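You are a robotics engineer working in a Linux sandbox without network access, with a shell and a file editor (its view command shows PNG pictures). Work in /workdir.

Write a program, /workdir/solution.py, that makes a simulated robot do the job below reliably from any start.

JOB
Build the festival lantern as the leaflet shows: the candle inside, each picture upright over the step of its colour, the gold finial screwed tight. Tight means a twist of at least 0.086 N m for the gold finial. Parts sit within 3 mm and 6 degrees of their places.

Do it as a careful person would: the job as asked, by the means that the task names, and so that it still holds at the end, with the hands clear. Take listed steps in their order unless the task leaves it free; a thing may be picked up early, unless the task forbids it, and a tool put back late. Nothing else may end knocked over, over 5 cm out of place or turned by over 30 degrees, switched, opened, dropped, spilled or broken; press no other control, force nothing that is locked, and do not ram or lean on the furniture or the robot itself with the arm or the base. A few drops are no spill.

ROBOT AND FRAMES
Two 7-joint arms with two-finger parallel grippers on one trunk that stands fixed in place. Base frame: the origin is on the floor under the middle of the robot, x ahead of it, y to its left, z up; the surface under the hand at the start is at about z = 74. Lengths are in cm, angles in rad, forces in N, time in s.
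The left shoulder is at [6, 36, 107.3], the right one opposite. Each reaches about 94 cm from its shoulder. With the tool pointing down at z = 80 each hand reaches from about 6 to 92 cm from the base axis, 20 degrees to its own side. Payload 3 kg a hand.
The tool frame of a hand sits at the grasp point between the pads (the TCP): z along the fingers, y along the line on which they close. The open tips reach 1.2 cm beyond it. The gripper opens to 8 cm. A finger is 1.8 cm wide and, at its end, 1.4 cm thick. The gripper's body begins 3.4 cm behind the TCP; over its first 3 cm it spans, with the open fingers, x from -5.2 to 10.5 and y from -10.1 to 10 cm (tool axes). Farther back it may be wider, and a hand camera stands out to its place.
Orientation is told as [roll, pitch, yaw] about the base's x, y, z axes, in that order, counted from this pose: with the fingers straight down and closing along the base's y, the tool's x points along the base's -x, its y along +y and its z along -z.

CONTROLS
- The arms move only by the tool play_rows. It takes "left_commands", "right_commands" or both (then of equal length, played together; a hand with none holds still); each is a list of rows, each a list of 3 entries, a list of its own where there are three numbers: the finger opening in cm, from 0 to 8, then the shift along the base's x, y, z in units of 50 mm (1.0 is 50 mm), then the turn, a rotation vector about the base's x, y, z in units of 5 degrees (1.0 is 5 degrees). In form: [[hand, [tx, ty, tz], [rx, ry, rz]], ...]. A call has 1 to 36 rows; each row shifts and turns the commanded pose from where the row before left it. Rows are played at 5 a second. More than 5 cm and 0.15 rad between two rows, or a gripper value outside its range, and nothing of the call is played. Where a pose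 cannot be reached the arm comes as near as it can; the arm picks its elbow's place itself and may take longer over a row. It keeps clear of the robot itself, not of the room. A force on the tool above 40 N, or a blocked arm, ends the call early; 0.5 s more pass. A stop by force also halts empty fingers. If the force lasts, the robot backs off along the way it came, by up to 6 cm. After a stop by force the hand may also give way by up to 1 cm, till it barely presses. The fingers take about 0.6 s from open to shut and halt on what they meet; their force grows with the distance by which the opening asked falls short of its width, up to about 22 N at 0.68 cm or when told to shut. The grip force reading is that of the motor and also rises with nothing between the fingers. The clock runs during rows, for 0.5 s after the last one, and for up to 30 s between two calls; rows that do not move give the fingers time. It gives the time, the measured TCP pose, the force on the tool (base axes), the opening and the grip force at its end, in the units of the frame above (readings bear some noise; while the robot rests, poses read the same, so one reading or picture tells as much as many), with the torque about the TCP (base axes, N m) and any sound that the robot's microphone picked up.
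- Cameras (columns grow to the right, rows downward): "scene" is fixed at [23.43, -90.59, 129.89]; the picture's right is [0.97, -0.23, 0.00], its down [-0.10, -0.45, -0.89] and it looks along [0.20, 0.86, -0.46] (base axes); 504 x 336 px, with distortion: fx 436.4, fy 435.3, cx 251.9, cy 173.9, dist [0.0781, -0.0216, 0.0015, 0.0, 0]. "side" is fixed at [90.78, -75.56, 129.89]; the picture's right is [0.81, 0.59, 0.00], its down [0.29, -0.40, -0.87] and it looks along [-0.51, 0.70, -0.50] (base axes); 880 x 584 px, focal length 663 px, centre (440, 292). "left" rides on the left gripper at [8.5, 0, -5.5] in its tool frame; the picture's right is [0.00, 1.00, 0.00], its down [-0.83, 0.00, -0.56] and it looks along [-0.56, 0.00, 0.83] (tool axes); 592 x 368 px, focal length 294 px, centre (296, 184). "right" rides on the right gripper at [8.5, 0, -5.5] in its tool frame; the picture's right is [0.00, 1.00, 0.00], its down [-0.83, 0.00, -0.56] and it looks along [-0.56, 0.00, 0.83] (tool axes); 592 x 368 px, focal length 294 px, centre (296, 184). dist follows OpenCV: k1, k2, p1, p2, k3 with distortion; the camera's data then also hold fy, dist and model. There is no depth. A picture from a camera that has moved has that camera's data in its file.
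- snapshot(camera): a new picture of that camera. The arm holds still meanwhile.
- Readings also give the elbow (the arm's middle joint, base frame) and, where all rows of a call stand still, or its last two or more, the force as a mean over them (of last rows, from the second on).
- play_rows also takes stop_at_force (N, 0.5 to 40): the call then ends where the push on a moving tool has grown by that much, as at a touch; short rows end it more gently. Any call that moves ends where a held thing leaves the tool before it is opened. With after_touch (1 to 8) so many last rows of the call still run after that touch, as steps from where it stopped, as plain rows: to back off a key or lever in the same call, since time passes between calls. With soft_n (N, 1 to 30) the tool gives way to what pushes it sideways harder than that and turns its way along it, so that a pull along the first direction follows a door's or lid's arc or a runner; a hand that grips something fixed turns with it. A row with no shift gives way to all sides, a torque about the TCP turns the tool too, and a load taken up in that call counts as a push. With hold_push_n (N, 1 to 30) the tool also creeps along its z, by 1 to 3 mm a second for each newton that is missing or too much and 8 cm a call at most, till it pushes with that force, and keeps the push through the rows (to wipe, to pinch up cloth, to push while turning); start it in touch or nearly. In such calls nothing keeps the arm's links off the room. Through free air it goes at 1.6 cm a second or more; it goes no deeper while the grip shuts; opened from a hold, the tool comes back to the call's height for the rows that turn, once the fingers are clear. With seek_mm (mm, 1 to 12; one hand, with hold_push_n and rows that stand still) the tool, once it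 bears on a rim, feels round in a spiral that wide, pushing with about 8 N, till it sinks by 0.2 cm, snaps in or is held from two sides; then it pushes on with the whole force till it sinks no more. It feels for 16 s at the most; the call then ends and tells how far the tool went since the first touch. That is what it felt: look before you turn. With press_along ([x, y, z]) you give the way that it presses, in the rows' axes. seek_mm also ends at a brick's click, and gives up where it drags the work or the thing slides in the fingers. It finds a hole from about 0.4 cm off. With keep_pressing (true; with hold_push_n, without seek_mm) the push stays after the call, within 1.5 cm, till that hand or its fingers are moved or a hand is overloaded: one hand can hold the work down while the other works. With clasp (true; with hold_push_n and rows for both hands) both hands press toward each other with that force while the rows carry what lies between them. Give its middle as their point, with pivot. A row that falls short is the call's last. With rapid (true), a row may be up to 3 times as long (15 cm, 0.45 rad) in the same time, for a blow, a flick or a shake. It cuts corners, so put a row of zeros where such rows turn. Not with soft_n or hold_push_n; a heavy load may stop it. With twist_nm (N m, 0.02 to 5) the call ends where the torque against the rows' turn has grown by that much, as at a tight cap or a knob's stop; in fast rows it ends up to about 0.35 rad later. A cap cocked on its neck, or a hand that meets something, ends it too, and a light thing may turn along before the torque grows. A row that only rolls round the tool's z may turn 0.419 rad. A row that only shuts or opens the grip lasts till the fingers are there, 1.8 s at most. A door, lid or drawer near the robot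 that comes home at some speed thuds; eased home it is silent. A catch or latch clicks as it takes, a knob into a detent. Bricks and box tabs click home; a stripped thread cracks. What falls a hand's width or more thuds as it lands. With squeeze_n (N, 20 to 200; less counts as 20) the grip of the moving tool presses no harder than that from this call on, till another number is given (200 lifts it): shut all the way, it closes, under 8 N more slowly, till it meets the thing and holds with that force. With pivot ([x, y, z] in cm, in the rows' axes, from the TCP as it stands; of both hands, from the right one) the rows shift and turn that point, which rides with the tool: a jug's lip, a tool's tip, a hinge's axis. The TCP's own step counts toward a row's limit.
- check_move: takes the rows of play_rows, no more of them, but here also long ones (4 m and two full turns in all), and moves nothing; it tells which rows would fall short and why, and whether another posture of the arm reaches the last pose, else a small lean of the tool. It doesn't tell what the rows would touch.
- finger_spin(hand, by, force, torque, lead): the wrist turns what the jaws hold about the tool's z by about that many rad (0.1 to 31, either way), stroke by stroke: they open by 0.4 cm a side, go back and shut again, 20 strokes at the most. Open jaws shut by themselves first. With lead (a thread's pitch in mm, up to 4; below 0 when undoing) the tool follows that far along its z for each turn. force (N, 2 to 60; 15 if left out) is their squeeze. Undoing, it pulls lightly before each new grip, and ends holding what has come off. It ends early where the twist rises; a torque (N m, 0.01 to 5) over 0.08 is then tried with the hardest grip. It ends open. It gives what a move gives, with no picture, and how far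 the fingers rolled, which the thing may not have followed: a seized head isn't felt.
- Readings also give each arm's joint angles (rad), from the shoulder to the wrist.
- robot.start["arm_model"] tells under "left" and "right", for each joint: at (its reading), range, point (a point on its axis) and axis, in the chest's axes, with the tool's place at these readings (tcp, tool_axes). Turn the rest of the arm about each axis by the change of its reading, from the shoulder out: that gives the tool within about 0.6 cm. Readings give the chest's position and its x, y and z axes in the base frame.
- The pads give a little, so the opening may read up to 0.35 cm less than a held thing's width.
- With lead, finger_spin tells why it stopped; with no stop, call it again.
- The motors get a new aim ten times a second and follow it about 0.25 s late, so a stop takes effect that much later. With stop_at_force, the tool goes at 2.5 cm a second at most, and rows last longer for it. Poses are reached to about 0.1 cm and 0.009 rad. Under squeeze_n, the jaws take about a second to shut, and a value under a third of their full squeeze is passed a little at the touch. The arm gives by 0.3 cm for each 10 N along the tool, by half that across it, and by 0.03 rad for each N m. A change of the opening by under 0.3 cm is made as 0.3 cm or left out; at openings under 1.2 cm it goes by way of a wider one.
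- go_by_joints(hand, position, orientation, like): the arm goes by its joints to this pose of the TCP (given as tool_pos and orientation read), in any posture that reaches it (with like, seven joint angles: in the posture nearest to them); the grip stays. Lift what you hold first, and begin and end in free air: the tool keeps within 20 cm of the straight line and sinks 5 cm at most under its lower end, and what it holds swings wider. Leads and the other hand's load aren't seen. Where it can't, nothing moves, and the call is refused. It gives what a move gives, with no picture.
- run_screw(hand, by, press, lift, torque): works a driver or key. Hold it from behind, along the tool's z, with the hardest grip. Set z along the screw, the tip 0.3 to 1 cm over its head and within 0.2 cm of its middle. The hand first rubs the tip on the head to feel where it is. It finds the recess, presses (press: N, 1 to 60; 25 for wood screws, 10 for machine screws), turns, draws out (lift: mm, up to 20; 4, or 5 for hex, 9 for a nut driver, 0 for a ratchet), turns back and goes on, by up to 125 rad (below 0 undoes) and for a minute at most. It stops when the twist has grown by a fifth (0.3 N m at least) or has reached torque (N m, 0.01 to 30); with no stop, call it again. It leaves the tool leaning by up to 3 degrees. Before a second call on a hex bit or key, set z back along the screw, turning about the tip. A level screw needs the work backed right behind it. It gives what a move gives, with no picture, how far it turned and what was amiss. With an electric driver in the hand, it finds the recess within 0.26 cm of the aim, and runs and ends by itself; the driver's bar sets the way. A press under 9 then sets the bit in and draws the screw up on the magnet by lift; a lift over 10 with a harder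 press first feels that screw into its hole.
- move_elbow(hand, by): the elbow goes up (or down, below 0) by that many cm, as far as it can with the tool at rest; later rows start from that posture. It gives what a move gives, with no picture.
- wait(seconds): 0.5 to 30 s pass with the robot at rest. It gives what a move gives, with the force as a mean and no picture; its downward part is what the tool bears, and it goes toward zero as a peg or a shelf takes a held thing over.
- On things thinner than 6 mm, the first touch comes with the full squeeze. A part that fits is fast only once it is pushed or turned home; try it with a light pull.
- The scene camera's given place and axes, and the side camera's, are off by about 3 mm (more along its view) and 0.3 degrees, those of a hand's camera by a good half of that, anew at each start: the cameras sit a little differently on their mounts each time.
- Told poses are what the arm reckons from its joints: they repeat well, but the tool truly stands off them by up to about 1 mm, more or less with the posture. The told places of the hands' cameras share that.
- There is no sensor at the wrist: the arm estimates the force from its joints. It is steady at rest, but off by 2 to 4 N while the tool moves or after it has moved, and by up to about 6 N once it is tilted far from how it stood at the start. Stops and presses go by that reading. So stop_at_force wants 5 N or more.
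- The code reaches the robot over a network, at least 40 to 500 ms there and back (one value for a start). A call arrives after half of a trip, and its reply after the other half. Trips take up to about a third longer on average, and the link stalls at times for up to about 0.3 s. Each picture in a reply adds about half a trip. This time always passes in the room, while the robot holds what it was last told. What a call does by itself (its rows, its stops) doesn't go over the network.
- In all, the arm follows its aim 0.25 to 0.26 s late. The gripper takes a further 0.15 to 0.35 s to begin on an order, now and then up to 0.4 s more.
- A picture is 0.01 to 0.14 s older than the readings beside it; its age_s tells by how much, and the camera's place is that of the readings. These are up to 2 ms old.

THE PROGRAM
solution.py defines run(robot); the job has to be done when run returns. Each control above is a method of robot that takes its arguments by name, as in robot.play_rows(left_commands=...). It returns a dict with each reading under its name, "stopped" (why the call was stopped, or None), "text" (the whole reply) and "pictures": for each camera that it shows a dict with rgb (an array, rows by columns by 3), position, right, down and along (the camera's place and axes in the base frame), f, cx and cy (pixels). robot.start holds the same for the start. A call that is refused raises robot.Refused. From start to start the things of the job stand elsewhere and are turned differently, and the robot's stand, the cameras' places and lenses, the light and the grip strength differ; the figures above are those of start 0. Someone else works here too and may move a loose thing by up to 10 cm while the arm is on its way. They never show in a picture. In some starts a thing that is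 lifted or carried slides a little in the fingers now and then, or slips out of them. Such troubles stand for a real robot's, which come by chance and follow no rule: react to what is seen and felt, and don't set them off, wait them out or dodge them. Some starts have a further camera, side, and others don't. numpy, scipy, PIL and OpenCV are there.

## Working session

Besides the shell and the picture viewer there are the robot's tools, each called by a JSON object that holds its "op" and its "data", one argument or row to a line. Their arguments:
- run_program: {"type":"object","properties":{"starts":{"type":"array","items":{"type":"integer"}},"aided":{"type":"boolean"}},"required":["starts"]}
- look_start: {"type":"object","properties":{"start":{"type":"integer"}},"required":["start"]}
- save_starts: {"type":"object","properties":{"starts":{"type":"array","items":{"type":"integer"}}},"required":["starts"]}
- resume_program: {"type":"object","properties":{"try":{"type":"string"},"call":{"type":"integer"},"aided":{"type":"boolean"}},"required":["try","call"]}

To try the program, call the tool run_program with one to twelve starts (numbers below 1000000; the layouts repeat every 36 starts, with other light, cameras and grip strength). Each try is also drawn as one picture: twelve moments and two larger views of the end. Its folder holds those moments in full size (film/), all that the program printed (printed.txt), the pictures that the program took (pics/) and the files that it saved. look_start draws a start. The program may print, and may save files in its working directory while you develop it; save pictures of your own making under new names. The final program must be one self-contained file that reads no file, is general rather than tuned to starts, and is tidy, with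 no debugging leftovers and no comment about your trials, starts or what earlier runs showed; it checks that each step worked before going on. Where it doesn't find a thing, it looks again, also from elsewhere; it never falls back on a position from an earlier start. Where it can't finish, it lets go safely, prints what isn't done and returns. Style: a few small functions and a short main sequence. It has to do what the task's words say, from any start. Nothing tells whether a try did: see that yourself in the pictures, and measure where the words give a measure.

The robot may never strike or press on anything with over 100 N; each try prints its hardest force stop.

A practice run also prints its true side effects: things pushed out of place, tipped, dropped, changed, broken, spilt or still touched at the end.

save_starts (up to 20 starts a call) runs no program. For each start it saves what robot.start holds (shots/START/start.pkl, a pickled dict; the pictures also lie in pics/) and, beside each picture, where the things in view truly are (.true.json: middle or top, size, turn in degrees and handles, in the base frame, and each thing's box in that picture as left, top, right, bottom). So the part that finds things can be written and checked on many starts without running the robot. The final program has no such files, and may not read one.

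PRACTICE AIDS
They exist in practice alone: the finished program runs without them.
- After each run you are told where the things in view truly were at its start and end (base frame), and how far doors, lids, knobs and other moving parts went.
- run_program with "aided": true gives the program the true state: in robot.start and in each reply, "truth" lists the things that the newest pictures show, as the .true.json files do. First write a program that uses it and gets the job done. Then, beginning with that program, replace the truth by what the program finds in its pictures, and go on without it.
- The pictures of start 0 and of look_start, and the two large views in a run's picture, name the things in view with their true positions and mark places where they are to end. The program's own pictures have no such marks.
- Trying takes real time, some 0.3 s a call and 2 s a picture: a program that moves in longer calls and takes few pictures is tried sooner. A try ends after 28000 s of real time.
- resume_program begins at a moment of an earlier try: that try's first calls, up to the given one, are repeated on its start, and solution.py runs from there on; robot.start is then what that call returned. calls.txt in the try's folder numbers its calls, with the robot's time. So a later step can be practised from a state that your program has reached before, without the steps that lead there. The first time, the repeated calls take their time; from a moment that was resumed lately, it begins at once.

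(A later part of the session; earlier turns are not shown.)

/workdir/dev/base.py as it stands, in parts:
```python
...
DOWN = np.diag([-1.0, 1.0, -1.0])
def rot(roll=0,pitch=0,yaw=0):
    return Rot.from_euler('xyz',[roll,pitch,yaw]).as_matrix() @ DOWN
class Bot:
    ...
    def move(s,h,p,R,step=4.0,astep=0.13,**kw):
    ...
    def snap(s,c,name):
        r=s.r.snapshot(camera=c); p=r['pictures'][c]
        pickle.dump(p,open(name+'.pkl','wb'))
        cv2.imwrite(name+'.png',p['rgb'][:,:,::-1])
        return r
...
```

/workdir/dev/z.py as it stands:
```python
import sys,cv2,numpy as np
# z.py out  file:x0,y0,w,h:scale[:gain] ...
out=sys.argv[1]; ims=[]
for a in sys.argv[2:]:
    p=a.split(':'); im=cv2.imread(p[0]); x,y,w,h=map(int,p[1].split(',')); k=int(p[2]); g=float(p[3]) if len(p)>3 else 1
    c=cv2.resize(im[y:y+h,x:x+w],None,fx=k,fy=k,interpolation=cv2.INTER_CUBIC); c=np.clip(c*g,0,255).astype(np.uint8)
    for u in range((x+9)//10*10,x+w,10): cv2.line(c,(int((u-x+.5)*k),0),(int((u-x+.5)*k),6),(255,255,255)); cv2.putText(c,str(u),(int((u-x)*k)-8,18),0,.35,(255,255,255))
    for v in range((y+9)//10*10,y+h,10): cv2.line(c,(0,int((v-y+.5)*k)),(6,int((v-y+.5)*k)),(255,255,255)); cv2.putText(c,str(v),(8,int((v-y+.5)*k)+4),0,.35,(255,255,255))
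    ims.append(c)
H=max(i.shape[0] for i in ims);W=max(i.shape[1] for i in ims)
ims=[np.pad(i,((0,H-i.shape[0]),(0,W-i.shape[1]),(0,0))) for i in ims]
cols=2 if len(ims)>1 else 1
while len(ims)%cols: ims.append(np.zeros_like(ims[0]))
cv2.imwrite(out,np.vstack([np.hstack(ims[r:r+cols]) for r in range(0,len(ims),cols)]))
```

View /workdir/dev/a.png

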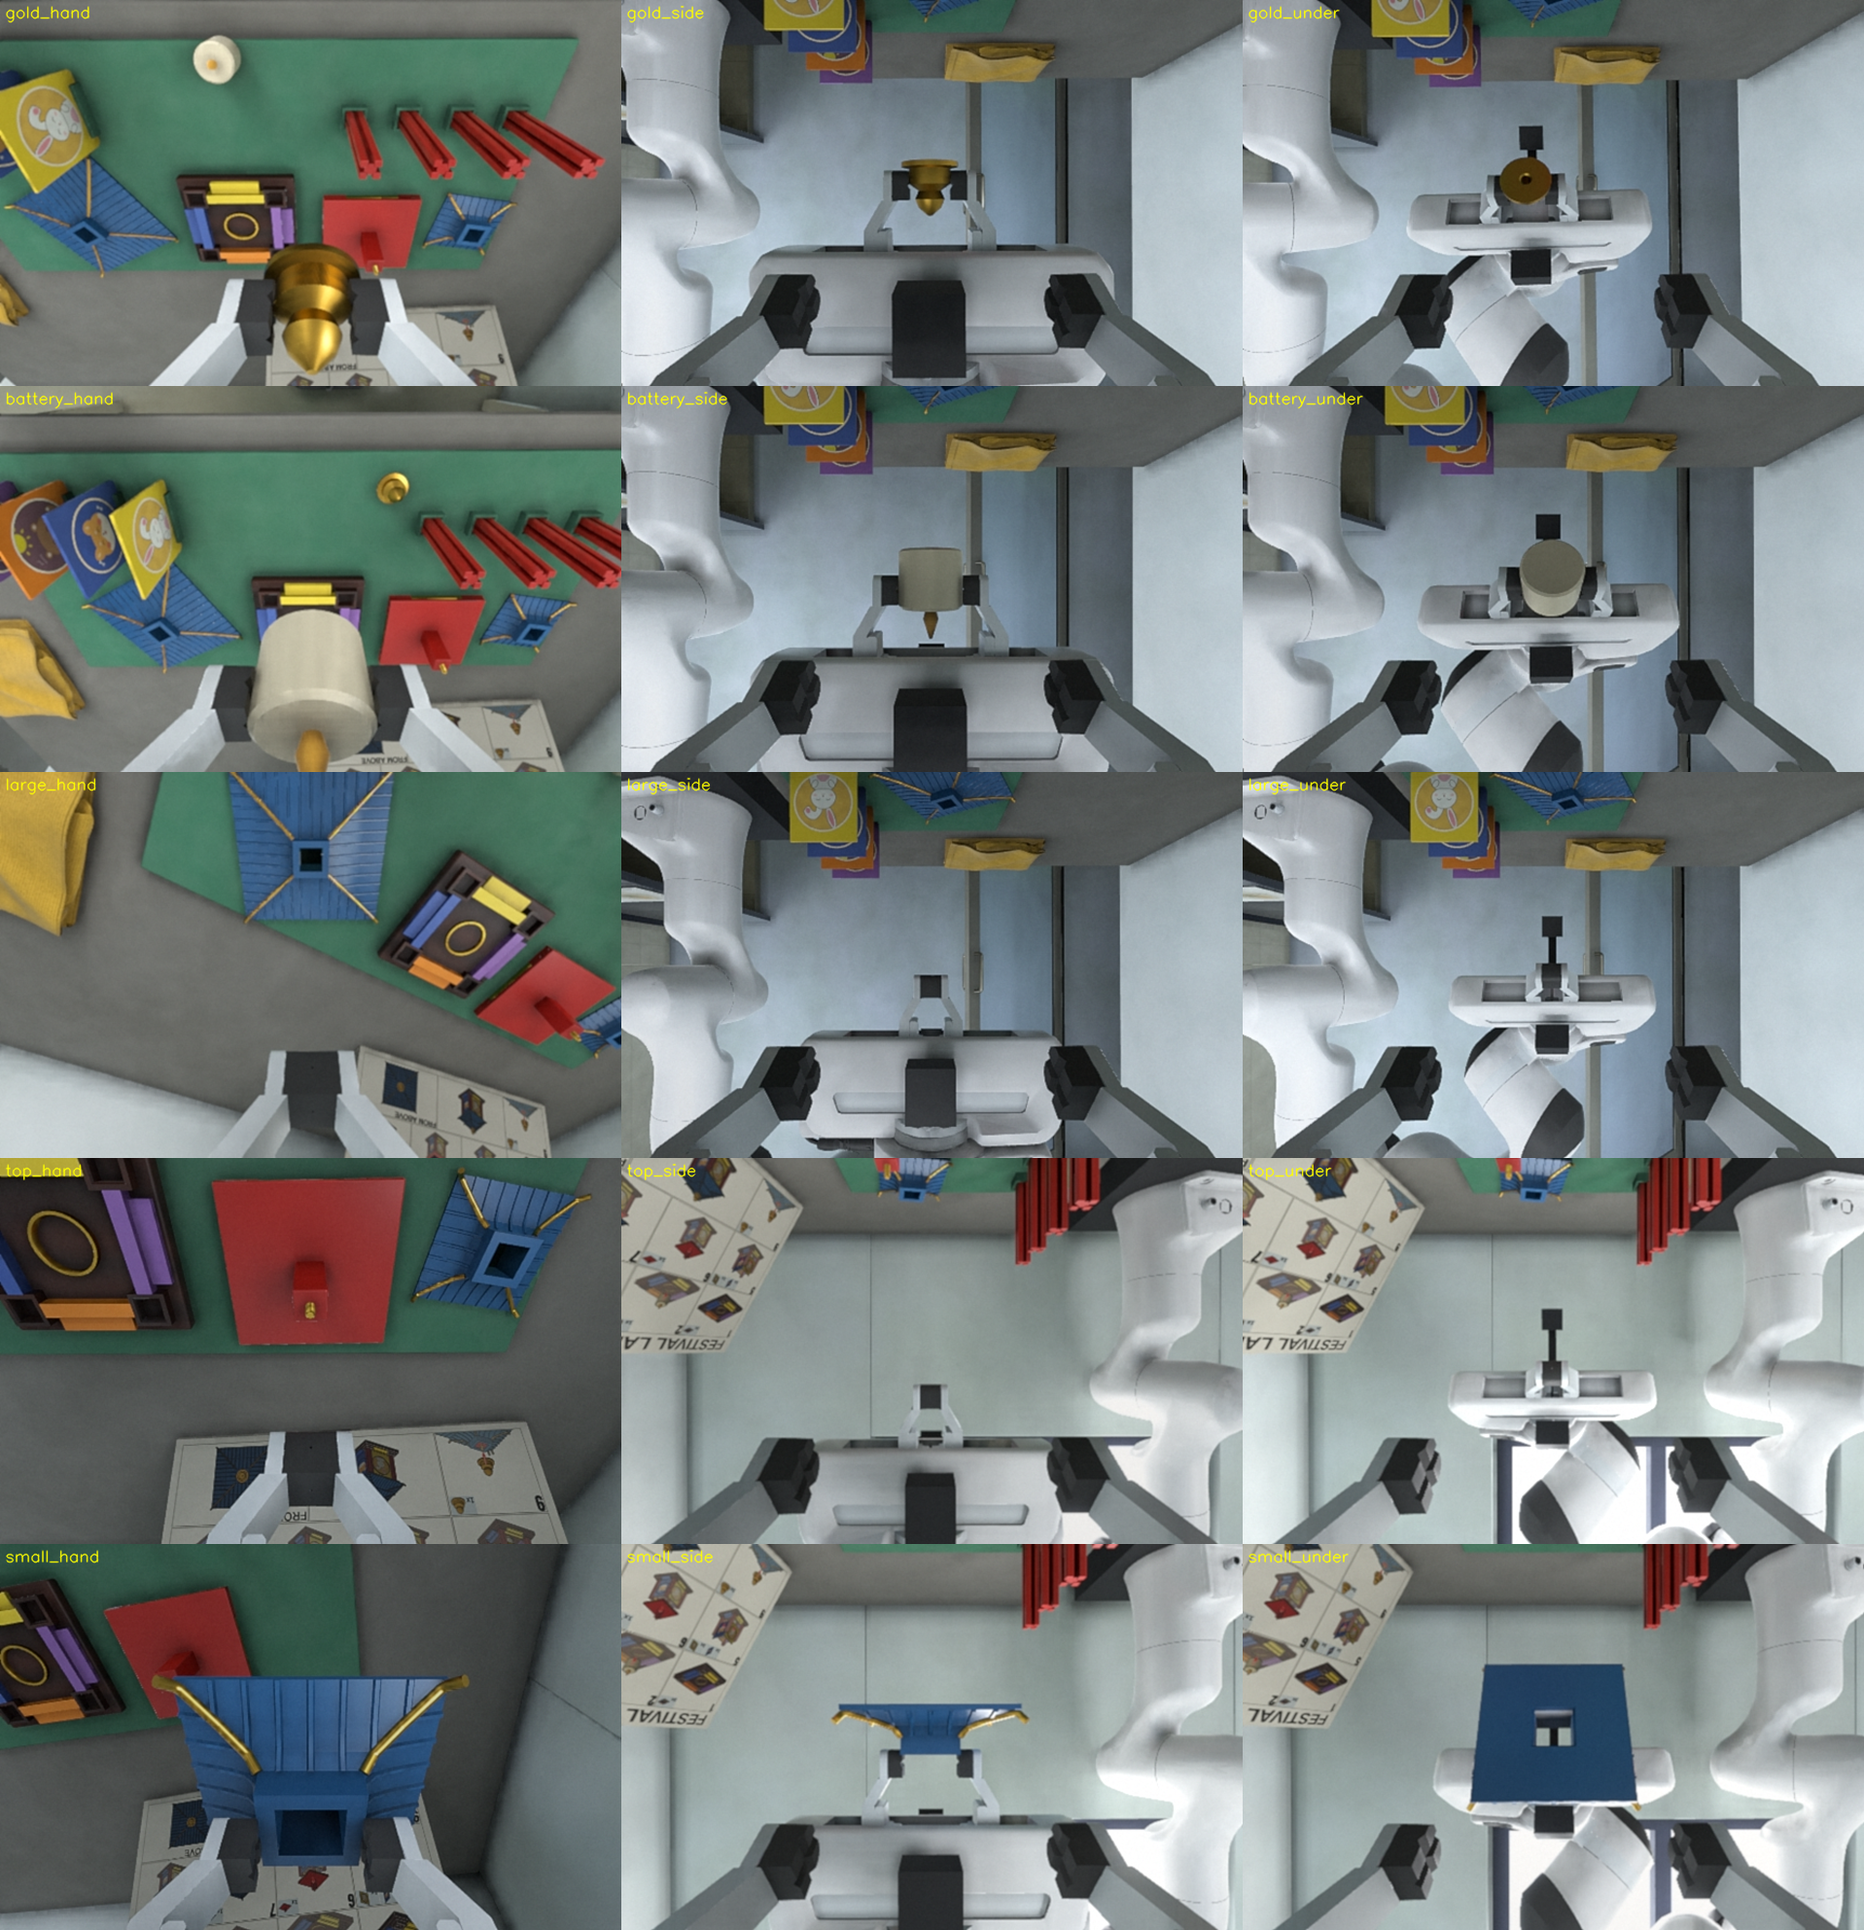

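```bash
cd /workdir; d=runs/008_start3; python3 dev/z.py dev/a.png $d/gold_side.png:225,135,140,110:6:1.6 $d/battery_side.png:225,140,140,110:6:1.4 $d/small_side.png:195,130,200,130:4:1.4 $d/gold_under.png:200,120,140,110:6:1.8 $d/gold_hand.png:220,220,150,148:5:1.3 $d/large_side.png:225,160,140,110:6:1.4; grep -A0 -E "side|under" $d/printed.txt | cut -c1-60
```

```text
gold side (array([ 45.94,  -5.97, 103.98]), array([[ 8.20358
--
gold side2 (array([ 45.03,  -6.07, 103.88]), array([[-0.8912
--
gold under (array([ 45.98,  -8.11, 104.01]), array([[-0.0139
--
battery side (array([ 46.02,  -6.01, 104.  ]), array([[ 0.00
--
battery side2 (array([ 46.  ,  -6.2 , 104.06]), array([[-0.9
--
battery under (array([ 46.  ,  -7.81, 103.44]), array([[-0.0
--
large side (array([ 45.98,  -5.98, 104.  ]), array([[ 0.0022
--
large side2 (array([ 46.02,  -5.99, 103.99]), array([[-9.999
--
large under (array([ 45.98,  -7.97, 102.99]), array([[-7.599
--
top side (array([ 46.02,   6.03, 104.02]), array([[ 2.036727
--
top side2 (array([ 46.05,   6.04, 104.01]), array([[-0.99999
--
top under (array([ 46.06,   8.  , 102.07]), array([[ 0.00218
--
small side (array([ 46.08,   5.92, 104.03]), array([[-0.0017
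--
small side2 (array([ 45.93,   6.06, 104.15]), array([[-0.999
--
small under (array([ 45.89,   7.94, 102.96]), array([[-3.729
```

View /workdir/dev/a.png

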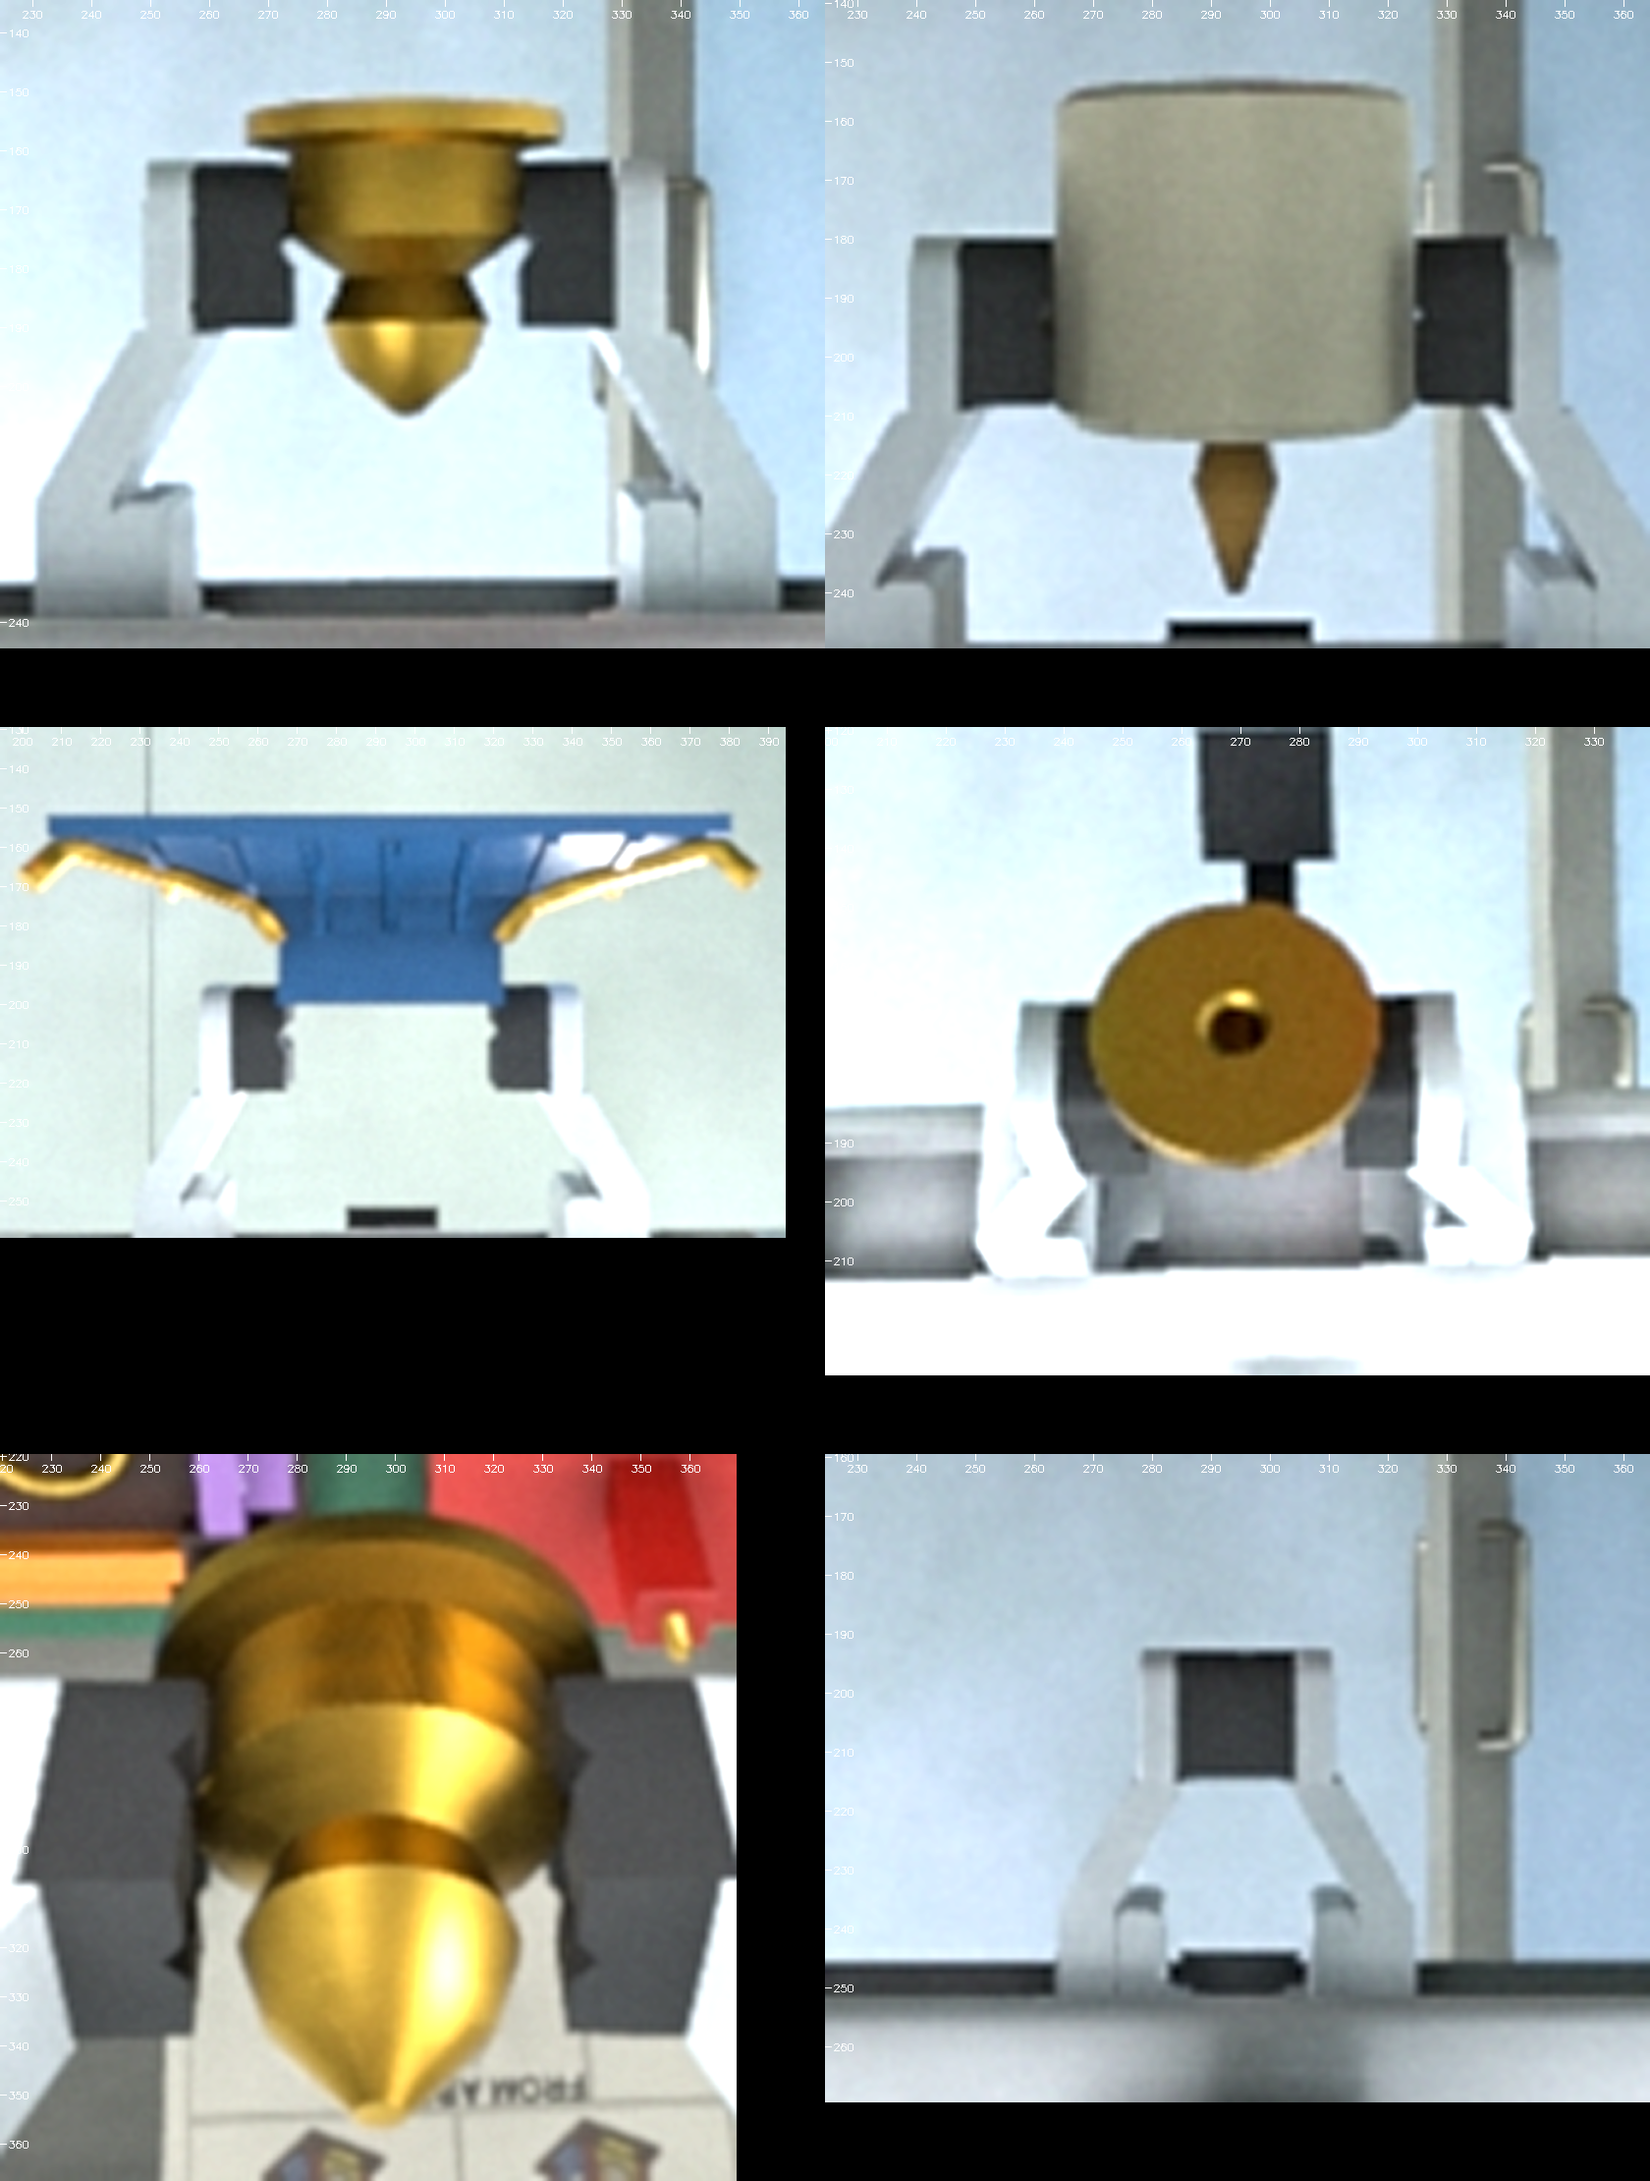

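```bash
cd /workdir; cat dev/base.py | grep -v "move err" > solution.py; cat >> solution.py <<'E'
def run(robot):
    b=Bot(robot)
    T={t['name']:t for t in robot.start['truth']}
    def grip(h,g,**kw):
        b.grip[h]=g; b.last=robot.play_rows(**{h+'_commands':[[g,[0,0,0],[0,0,0]]]*2},**kw); 
    def edge(h,name,blue):
        im=b.snap(h,name)['pictures'][h]['rgb'].astype(int)[:,286:306].mean(1)
        m=(im[:,2]>im[:,0]*1.4)&(im[:,2]>im[:,1]*1.1) if blue else im[:,0]>1.5*im[:,1]
        return np.flatnonzero(m)[:1]
    def lift(h,name,z,op):
        t=T[name]; yaw=np.radians((t['yaw']+45)%90-45)
        c=np.array([*t['centre'][:2],z]); R=rot(0,0,yaw); n=name.split()[0]
        b.move(h,[c[0],c[1],100],R); grip(h,op); b.move(h,c+[0,0,6],R)
        for k,step in enumerate([.4,.4,4,1.5,4]):
            b.move(h,c,R,step=.5,stop_at_force=8); grip(h,0); g=b.last[h+'_grip_force']
            e0=edge(h,f'{n}{k}a',n!='top')
            b.move(h,c+[0,0,12],R,step=step); e1=edge(h,f'{n}{k}b',n!='top')
            print(n,step,g,e0,e1,b.last[h+'_finger_gap'],b.last[h+'_tool_pos'])
            if b.last[h+'_finger_gap']>1: b.move(h,c+[0,0,2.5],R,step=1.5); b.move(h,c,R,step=.4,stop_at_force=8)
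            grip(h,op); b.move(h,c+[0,0,3],R)
        b.move(h,[c[0],c[1],104],R)
    lift('left','top frame',81.5,5)
    b.move('left',[42,36,108],DOWN)
    lift('right','large roof',78.5,6)
E
```

```text
(no output)
```

{"op": "run_program", "data": {
  "starts": [3,4,7,9],
  "aided": true
}}

```text
start 3: the program ran to its end; ended at 146 s after 97 calls; force stops 0; side effects: none; picture: runs/009_start3/film.png
truly, at the start (base frame, cm): lantern plinth middle [47.8, -6.0, 76.4], turned -90.0 degrees; battery candle middle [26.3, -5.5, 77.8], turned -118.0 degrees; lantern post middle [32.8, 26.5, 81.4], turned -90.0 degrees; lantern post middle [32.8, 20.5, 81.4], turned -90.0 degrees; lantern post middle [32.8, 14.5, 81.4], turned -90.0 degrees; lantern post middle [32.8, 8.5, 81.4], turned -90.0 degrees; yellow picture panel middle [31.9, -22.0, 80.4], turned 0.0 degrees; blue picture panel middle [31.9, -27.6, 80.4], turned 0.0 degrees; orange picture panel middle [31.9, -33.2, 80.4], turned 0.0 degrees; purple picture panel middle [31.9, -38.8, 80.4], turned 0.0 degrees; top frame middle [50.3, 11.8, 79.3], turned -90.0 degrees; large roof middle [48.3, -26.9, 76.7], turned 29.0 degrees; small roof middle [48.8, 25.9, 76.6], turned 81.0 degrees; gold finial middle [28.7, 3.6, 76.8], turned -117.0 degrees; lantern leaflet middle [80.1, 17.1, 87.3], turned -86.0 degrees; green craft board middle [41.8, -6.0, 75.3], turned -90.0 degrees
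truly, at the end (base frame, cm): lantern plinth middle [47.8, -6.0, 76.4], turned -90.0 degrees; battery candle middle [26.3, -5.5, 77.8], turned -118.0 degrees; lantern post middle [32.8, 26.5, 81.4], turned -90.0 degrees; lantern post middle [32.8, 20.5, 81.4], turned -90.0 degrees; lantern post middle [32.8, 14.5, 81.4], turned -90.0 degrees; lantern post middle [32.8, 8.5, 81.4], turned -90.0 degrees; yellow picture panel middle [31.9, -22.0, 80.4], turned 0.0 degrees; blue picture panel middle [31.9, -27.6, 80.4], turned 0.0 degrees; orange picture panel middle [31.9, -33.2, 80.4], turned 0.0 degrees; purple picture panel middle [31.9, -38.8, 80.4], turned 0.0 degrees; top frame middle [50.4, 11.8, 79.3], turned -90.0 degrees; large roof middle [48.3, -26.9, 76.7], turned 29.0 degrees; small roof middle [48.8, 25.9, 76.6], turned 81.0 degrees; gold finial middle [28.7, 3.6, 76.8], turned -117.0 degrees; green craft board middle [41.8, -6.0, 75.3], turned -90.0 degrees; yellow t-shirt middle [61.6, -56.2, 75.2], its own corners (two of the hem, then the upper outer ends) [[49.1, -49.1, 74.2], [50.4, -48.8, 75.2], [59.2, -57.2, 75.6], [59.7, -58.8, 74.5]], the middle of its top edge [51.8, -63.3, 74.9], 25% lying open
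top 0.4 21.6 [61] [60] 2.18 [50.25, 11.83, 93.6]
top 0.4 21.8 [62] [61] 2.18 [50.28, 11.81, 93.55]
top 4 22.1 [58] [58] 2.18 [50.16, 11.78, 93.61]
stopped stopped in row 5 (left hand): the held thing left the tool; the commanded pose is now the measured one
top 1.5 22.1 [58] [35] 0.0 [50.26, 11.76, 87.75]
top 4 21.9 [59] [58] 2.18 [50.34, 11.79, 93.51]
large 0.4 22.5 [25] [25] 3.57 [48.25, -26.9, 90.65]
large 0.4 22.1 [25] [25] 3.57 [48.34, -26.86, 90.52]
large 4 22.4 [24] [24] 3.57 [48.34, -26.94, 90.61]
large 1.5 21.6 [26] [25] 3.57 [48.36, -26.89, 90.45]
large 4 22.6 [22] [22] 3.57 [48.35, -26.89, 90.6]

start 4: the program ran to its end; ended at 162 s after 99 calls; force stops 0; side effects: none; picture: runs/009_start4/film.png
truly, at the start (base frame, cm): lantern plinth middle [54.1, -6.0, 76.4], turned -90.0 degrees; battery candle middle [28.9, -2.7, 77.1], turned 39.0 degrees; lantern post middle [38.9, 26.4, 81.4], turned -90.0 degrees; lantern post middle [38.9, 20.4, 81.4], turned -90.0 degrees; lantern post middle [39.0, 14.4, 81.4], turned -90.0 degrees; lantern post middle [39.0, 8.4, 81.4], turned -90.0 degrees; yellow picture panel middle [38.2, -22.1, 80.4], turned 0.0 degrees; blue picture panel middle [38.2, -27.7, 80.4], turned 0.0 degrees; orange picture panel middle [38.3, -33.3, 80.4], turned 0.0 degrees; purple picture panel middle [38.3, -38.9, 80.4], turned 0.0 degrees; top frame middle [57.4, 14.4, 79.3], turned -84.0 degrees; large roof middle [56.0, -29.9, 76.7], turned 145.0 degrees; small roof middle [57.9, 29.1, 76.6], turned -14.0 degrees; gold finial middle [31.6, -15.2, 76.8], turned 144.0 degrees; green craft board middle [48.1, -6.0, 75.3], turned -90.0 degrees; lantern leaflet middle [84.2, 17.3, 87.3], turned -110.0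 degrees
truly, at the end (base frame, cm): lantern plinth middle [54.1, -6.0, 76.4], turned -90.0 degrees; battery candle middle [28.9, -2.7, 77.1], turned 39.0 degrees; lantern post middle [38.9, 26.4, 81.4], turned -90.0 degrees; lantern post middle [38.9, 20.4, 81.4], turned -90.0 degrees; lantern post middle [39.0, 14.4, 81.4], turned -90.0 degrees; lantern post middle [39.0, 8.4, 81.4], turned -90.0 degrees; yellow picture panel middle [38.2, -22.1, 80.4], turned 0.0 degrees; blue picture panel middle [38.2, -27.7, 80.4], turned 0.0 degrees; orange picture panel middle [38.3, -33.3, 80.4], turned 0.0 degrees; purple picture panel middle [38.3, -38.9, 80.4], turned 0.0 degrees; top frame middle [57.5, 14.4, 79.3], turned -84.0 degrees; large roof middle [55.8, -29.8, 76.7], turned 145.0 degrees; small roof middle [57.9, 29.1, 76.6], turned -14.0 degrees; gold finial middle [31.6, -15.2, 76.8], turned 144.0 degrees; green craft board middle [48.1, -6.0, 75.3], turned -90.0 degrees; yellow t-shirt middle [66.6, -56.1, 75.2], its own corners (two of the hem, then the upper outer ends) [[54.1, -49.0, 74.2], [55.4, -48.7, 75.2], [64.2, -57.2, 75.6], [64.7, -58.8, 74.5]], the middle of its top edge [56.9, -63.3, 74.9], 25% lying open
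top 0.4 21.6 [58] [58] 2.18 [57.41, 14.33, 93.62]
top 0.4 20.7 [57] [57] 2.18 [57.42, 14.43, 93.59]
top 4 21.2 [58] [58] 2.18 [57.34, 14.44, 93.53]
top 1.5 21.2 [62] [61] 2.18 [57.41, 14.39, 93.53]
top 4 21.2 [63] [63] 2.18 [57.42, 14.45, 93.58]
large 0.4 20.9 [10] [10] 3.56 [55.94, -29.96, 90.55]
large 0.4 20.4 [8] [8] 3.56 [56.04, -29.88, 90.47]
large 4 21.2 [5] [5] 3.56 [55.97, -29.94, 90.51]
large 1.5 20.7 [1] [1] 3.56 [55.99, -29.92, 90.55]
large 4 20.3 [1] [1] 3.56 [56.05, -29.92, 90.47]

start 7: the program ran to its end; ended at 153 s after 99 calls; force stops 0; side effects: none; picture: runs/009_start7/film.png
truly, at the start (base frame, cm): lantern plinth middle [51.9, 3.6, 76.4], turned -89.0 degrees; battery candle middle [30.3, 15.0, 77.8], turned 27.0 degrees; lantern post middle [36.3, 35.8, 81.4], turned -89.0 degrees; lantern post middle [36.4, 29.8, 81.4], turned -89.0 degrees; lantern post middle [36.5, 23.8, 81.4], turned -89.0 degrees; lantern post middle [36.7, 17.8, 81.4], turned -89.0 degrees; yellow picture panel middle [36.2, -12.7, 80.4], turned 1.0 degrees; blue picture panel middle [36.3, -18.3, 80.4], turned 1.0 degrees; orange picture panel middle [36.4, -23.9, 80.4], turned 1.0 degrees; purple picture panel middle [36.5, -29.5, 80.4], turned 1.0 degrees; top frame middle [54.1, 21.4, 79.3], turned -89.0 degrees; large roof middle [58.7, -20.0, 76.7], turned -76.0 degrees; small roof middle [48.5, 39.9, 76.6], turned -74.0 degrees; gold finial middle [30.9, 2.1, 76.8], turned -39.0 degrees; lantern leaflet middle [80.3, 30.3, 87.3], turned -99.0 degrees; green craft board middle [45.9, 3.5, 75.3], turned -89.0 degrees
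truly, at the end (base frame, cm): lantern plinth middle [51.9, 3.6, 76.4], turned -89.0 degrees; battery candle middle [30.3, 15.0, 77.8], turned 27.0 degrees; lantern post middle [36.3, 35.8, 81.4], turned -89.0 degrees; lantern post middle [36.4, 29.8, 81.4], turned -89.0 degrees; lantern post middle [36.6, 23.8, 81.4], turned -89.0 degrees; lantern post middle [36.7, 17.8, 81.4], turned -89.0 degrees; yellow picture panel middle [36.2, -12.7, 80.4], turned 1.0 degrees; blue picture panel middle [36.3, -18.3, 80.4], turned 1.0 degrees; orange picture panel middle [36.4, -23.9, 80.4], turned 1.0 degrees; purple picture panel middle [36.5, -29.5, 80.4], turned 1.0 degrees; top frame middle [53.9, 21.4, 79.3], turned -90.0 degrees; large roof middle [58.4, -20.0, 76.7], turned -76.0 degrees; small roof middle [48.5, 39.9, 76.6], turned -74.0 degrees; gold finial middle [30.9, 2.1, 76.8], turned -39.0 degrees; green craft board middle [45.9, 3.5, 75.3], turned -89.0 degrees; yellow t-shirt middle [66.6, -46.1, 75.2], its own corners (two of the hem, then the upper outer ends) [[54.1, -39.0, 74.2], [55.4, -38.7, 75.2], [64.2, -47.2, 75.6], [64.7, -48.8, 74.5]], the middle of its top edge [56.9, -53.3, 74.9], 25% lying open
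top 0.4 21.6 [57] [56] 2.17 [54.09, 21.5, 93.56]
top 0.4 21.7 [54] [54] 2.17 [54.13, 21.37, 93.56]
top 4 22.0 [54] [54] 2.17 [54.15, 21.34, 93.41]
top 1.5 22.3 [54] [54] 2.17 [54.05, 21.41, 93.5]
top 4 22.3 [54] [54] 2.17 [54.09, 21.4, 93.48]
large 0.4 22.1 [19] [19] 3.57 [58.81, -20.08, 90.61]
large 0.4 21.9 [13] [13] 3.57 [58.77, -19.98, 90.65]
large 4 22.3 [13] [13] 3.57 [58.7, -20.0, 90.51]
large 1.5 22.5 [8] [8] 3.57 [58.72, -20.04, 90.54]
large 4 22.0 [8] [9] 3.55 [58.61, -20.05, 90.49]

start 9: the program ran to its end; ended at 156 s after 99 calls; force stops 0; side effects: none; picture: runs/009_start9/film.png
truly, at the start (base frame, cm): lantern plinth middle [57.1, 0.4, 76.4], turned -89.0 degrees; battery candle middle [37.8, 1.9, 77.8], turned -175.0 degrees; lantern post middle [41.7, 32.7, 81.4], turned -89.0 degrees; lantern post middle [41.7, 26.7, 81.4], turned -89.0 degrees; lantern post middle [41.8, 20.7, 81.4], turned -89.0 degrees; lantern post middle [41.9, 14.7, 81.4], turned -89.0 degrees; yellow picture panel middle [41.2, -15.8, 80.4], turned 1.0 degrees; blue picture panel middle [41.3, -21.4, 80.4], turned 1.0 degrees; orange picture panel middle [41.4, -27.0, 80.4], turned 1.0 degrees; purple picture panel middle [41.5, -32.6, 80.4], turned 1.0 degrees; top frame middle [57.4, 19.9, 79.3], turned -178.0 degrees; large roof middle [58.3, -24.9, 76.7], turned 93.0 degrees; small roof middle [50.9, 36.5, 76.6], turned 167.0 degrees; gold finial middle [37.2, -8.4, 76.8], turned 39.0 degrees; green craft board middle [51.1, 0.3, 75.3], turned -89.0 degrees
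truly, at the end (base frame, cm): lantern plinth middle [57.1, 0.4, 76.4], turned -89.0 degrees; battery candle middle [37.8, 1.9, 77.8], turned -175.0 degrees; lantern post middle [41.7, 32.7, 81.4], turned -89.0 degrees; lantern post middle [41.7, 26.7, 81.4], turned -89.0 degrees; lantern post middle [41.8, 20.7, 81.4], turned -89.0 degrees; lantern post middle [41.9, 14.7, 81.4], turned -89.0 degrees; yellow picture panel middle [41.2, -15.8, 80.4], turned 1.0 degrees; blue picture panel middle [41.3, -21.4, 80.4], turned 1.0 degrees; orange picture panel middle [41.4, -27.0, 80.4], turned 1.0 degrees; purple picture panel middle [41.5, -32.6, 80.4], turned 1.0 degrees; top frame middle [57.6, 19.9, 79.3], turned -178.0 degrees; large roof middle [58.2, -24.9, 76.7], turned 93.0 degrees; small roof middle [50.9, 36.5, 76.6], turned 167.0 degrees; gold finial middle [37.2, -8.4, 76.8], turned 39.0 degrees; green craft board middle [51.1, 0.3, 75.3], turned -89.0 degrees; yellow t-shirt middle [71.6, -51.2, 75.2], its own corners (two of the hem, then the upper outer ends) [[59.1, -44.1, 74.2], [60.4, -43.8, 75.2], [69.2, -52.2, 75.6], [69.7, -53.8, 74.5]], the middle of its top edge [61.8, -58.3, 74.9], 25% lying open
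top 0.4 24.8 [54] [53] 2.18 [57.24, 19.91, 93.5]
top 0.4 25.2 [58] [57] 2.18 [57.36, 19.9, 93.55]
top 4 24.9 [57] [56] 2.18 [57.34, 19.9, 93.5]
top 1.5 24.7 [58] [57] 2.18 [57.38, 19.87, 93.56]
top 4 24.7 [59] [58] 2.18 [57.36, 19.87, 93.48]
large 0.4 24.7 [11] [11] 3.55 [58.34, -24.87, 90.52]
large 0.4 24.7 [6] [6] 3.55 [58.33, -24.9, 90.58]
large 4 25.1 [8] [8] 3.55 [58.26, -24.83, 90.44]
large 1.5 25.2 [10] [10] 3.55 [58.37, -24.83, 90.52]
large 4 24.9 [15] [15] 3.55 [58.27, -24.93, 90.43]
```

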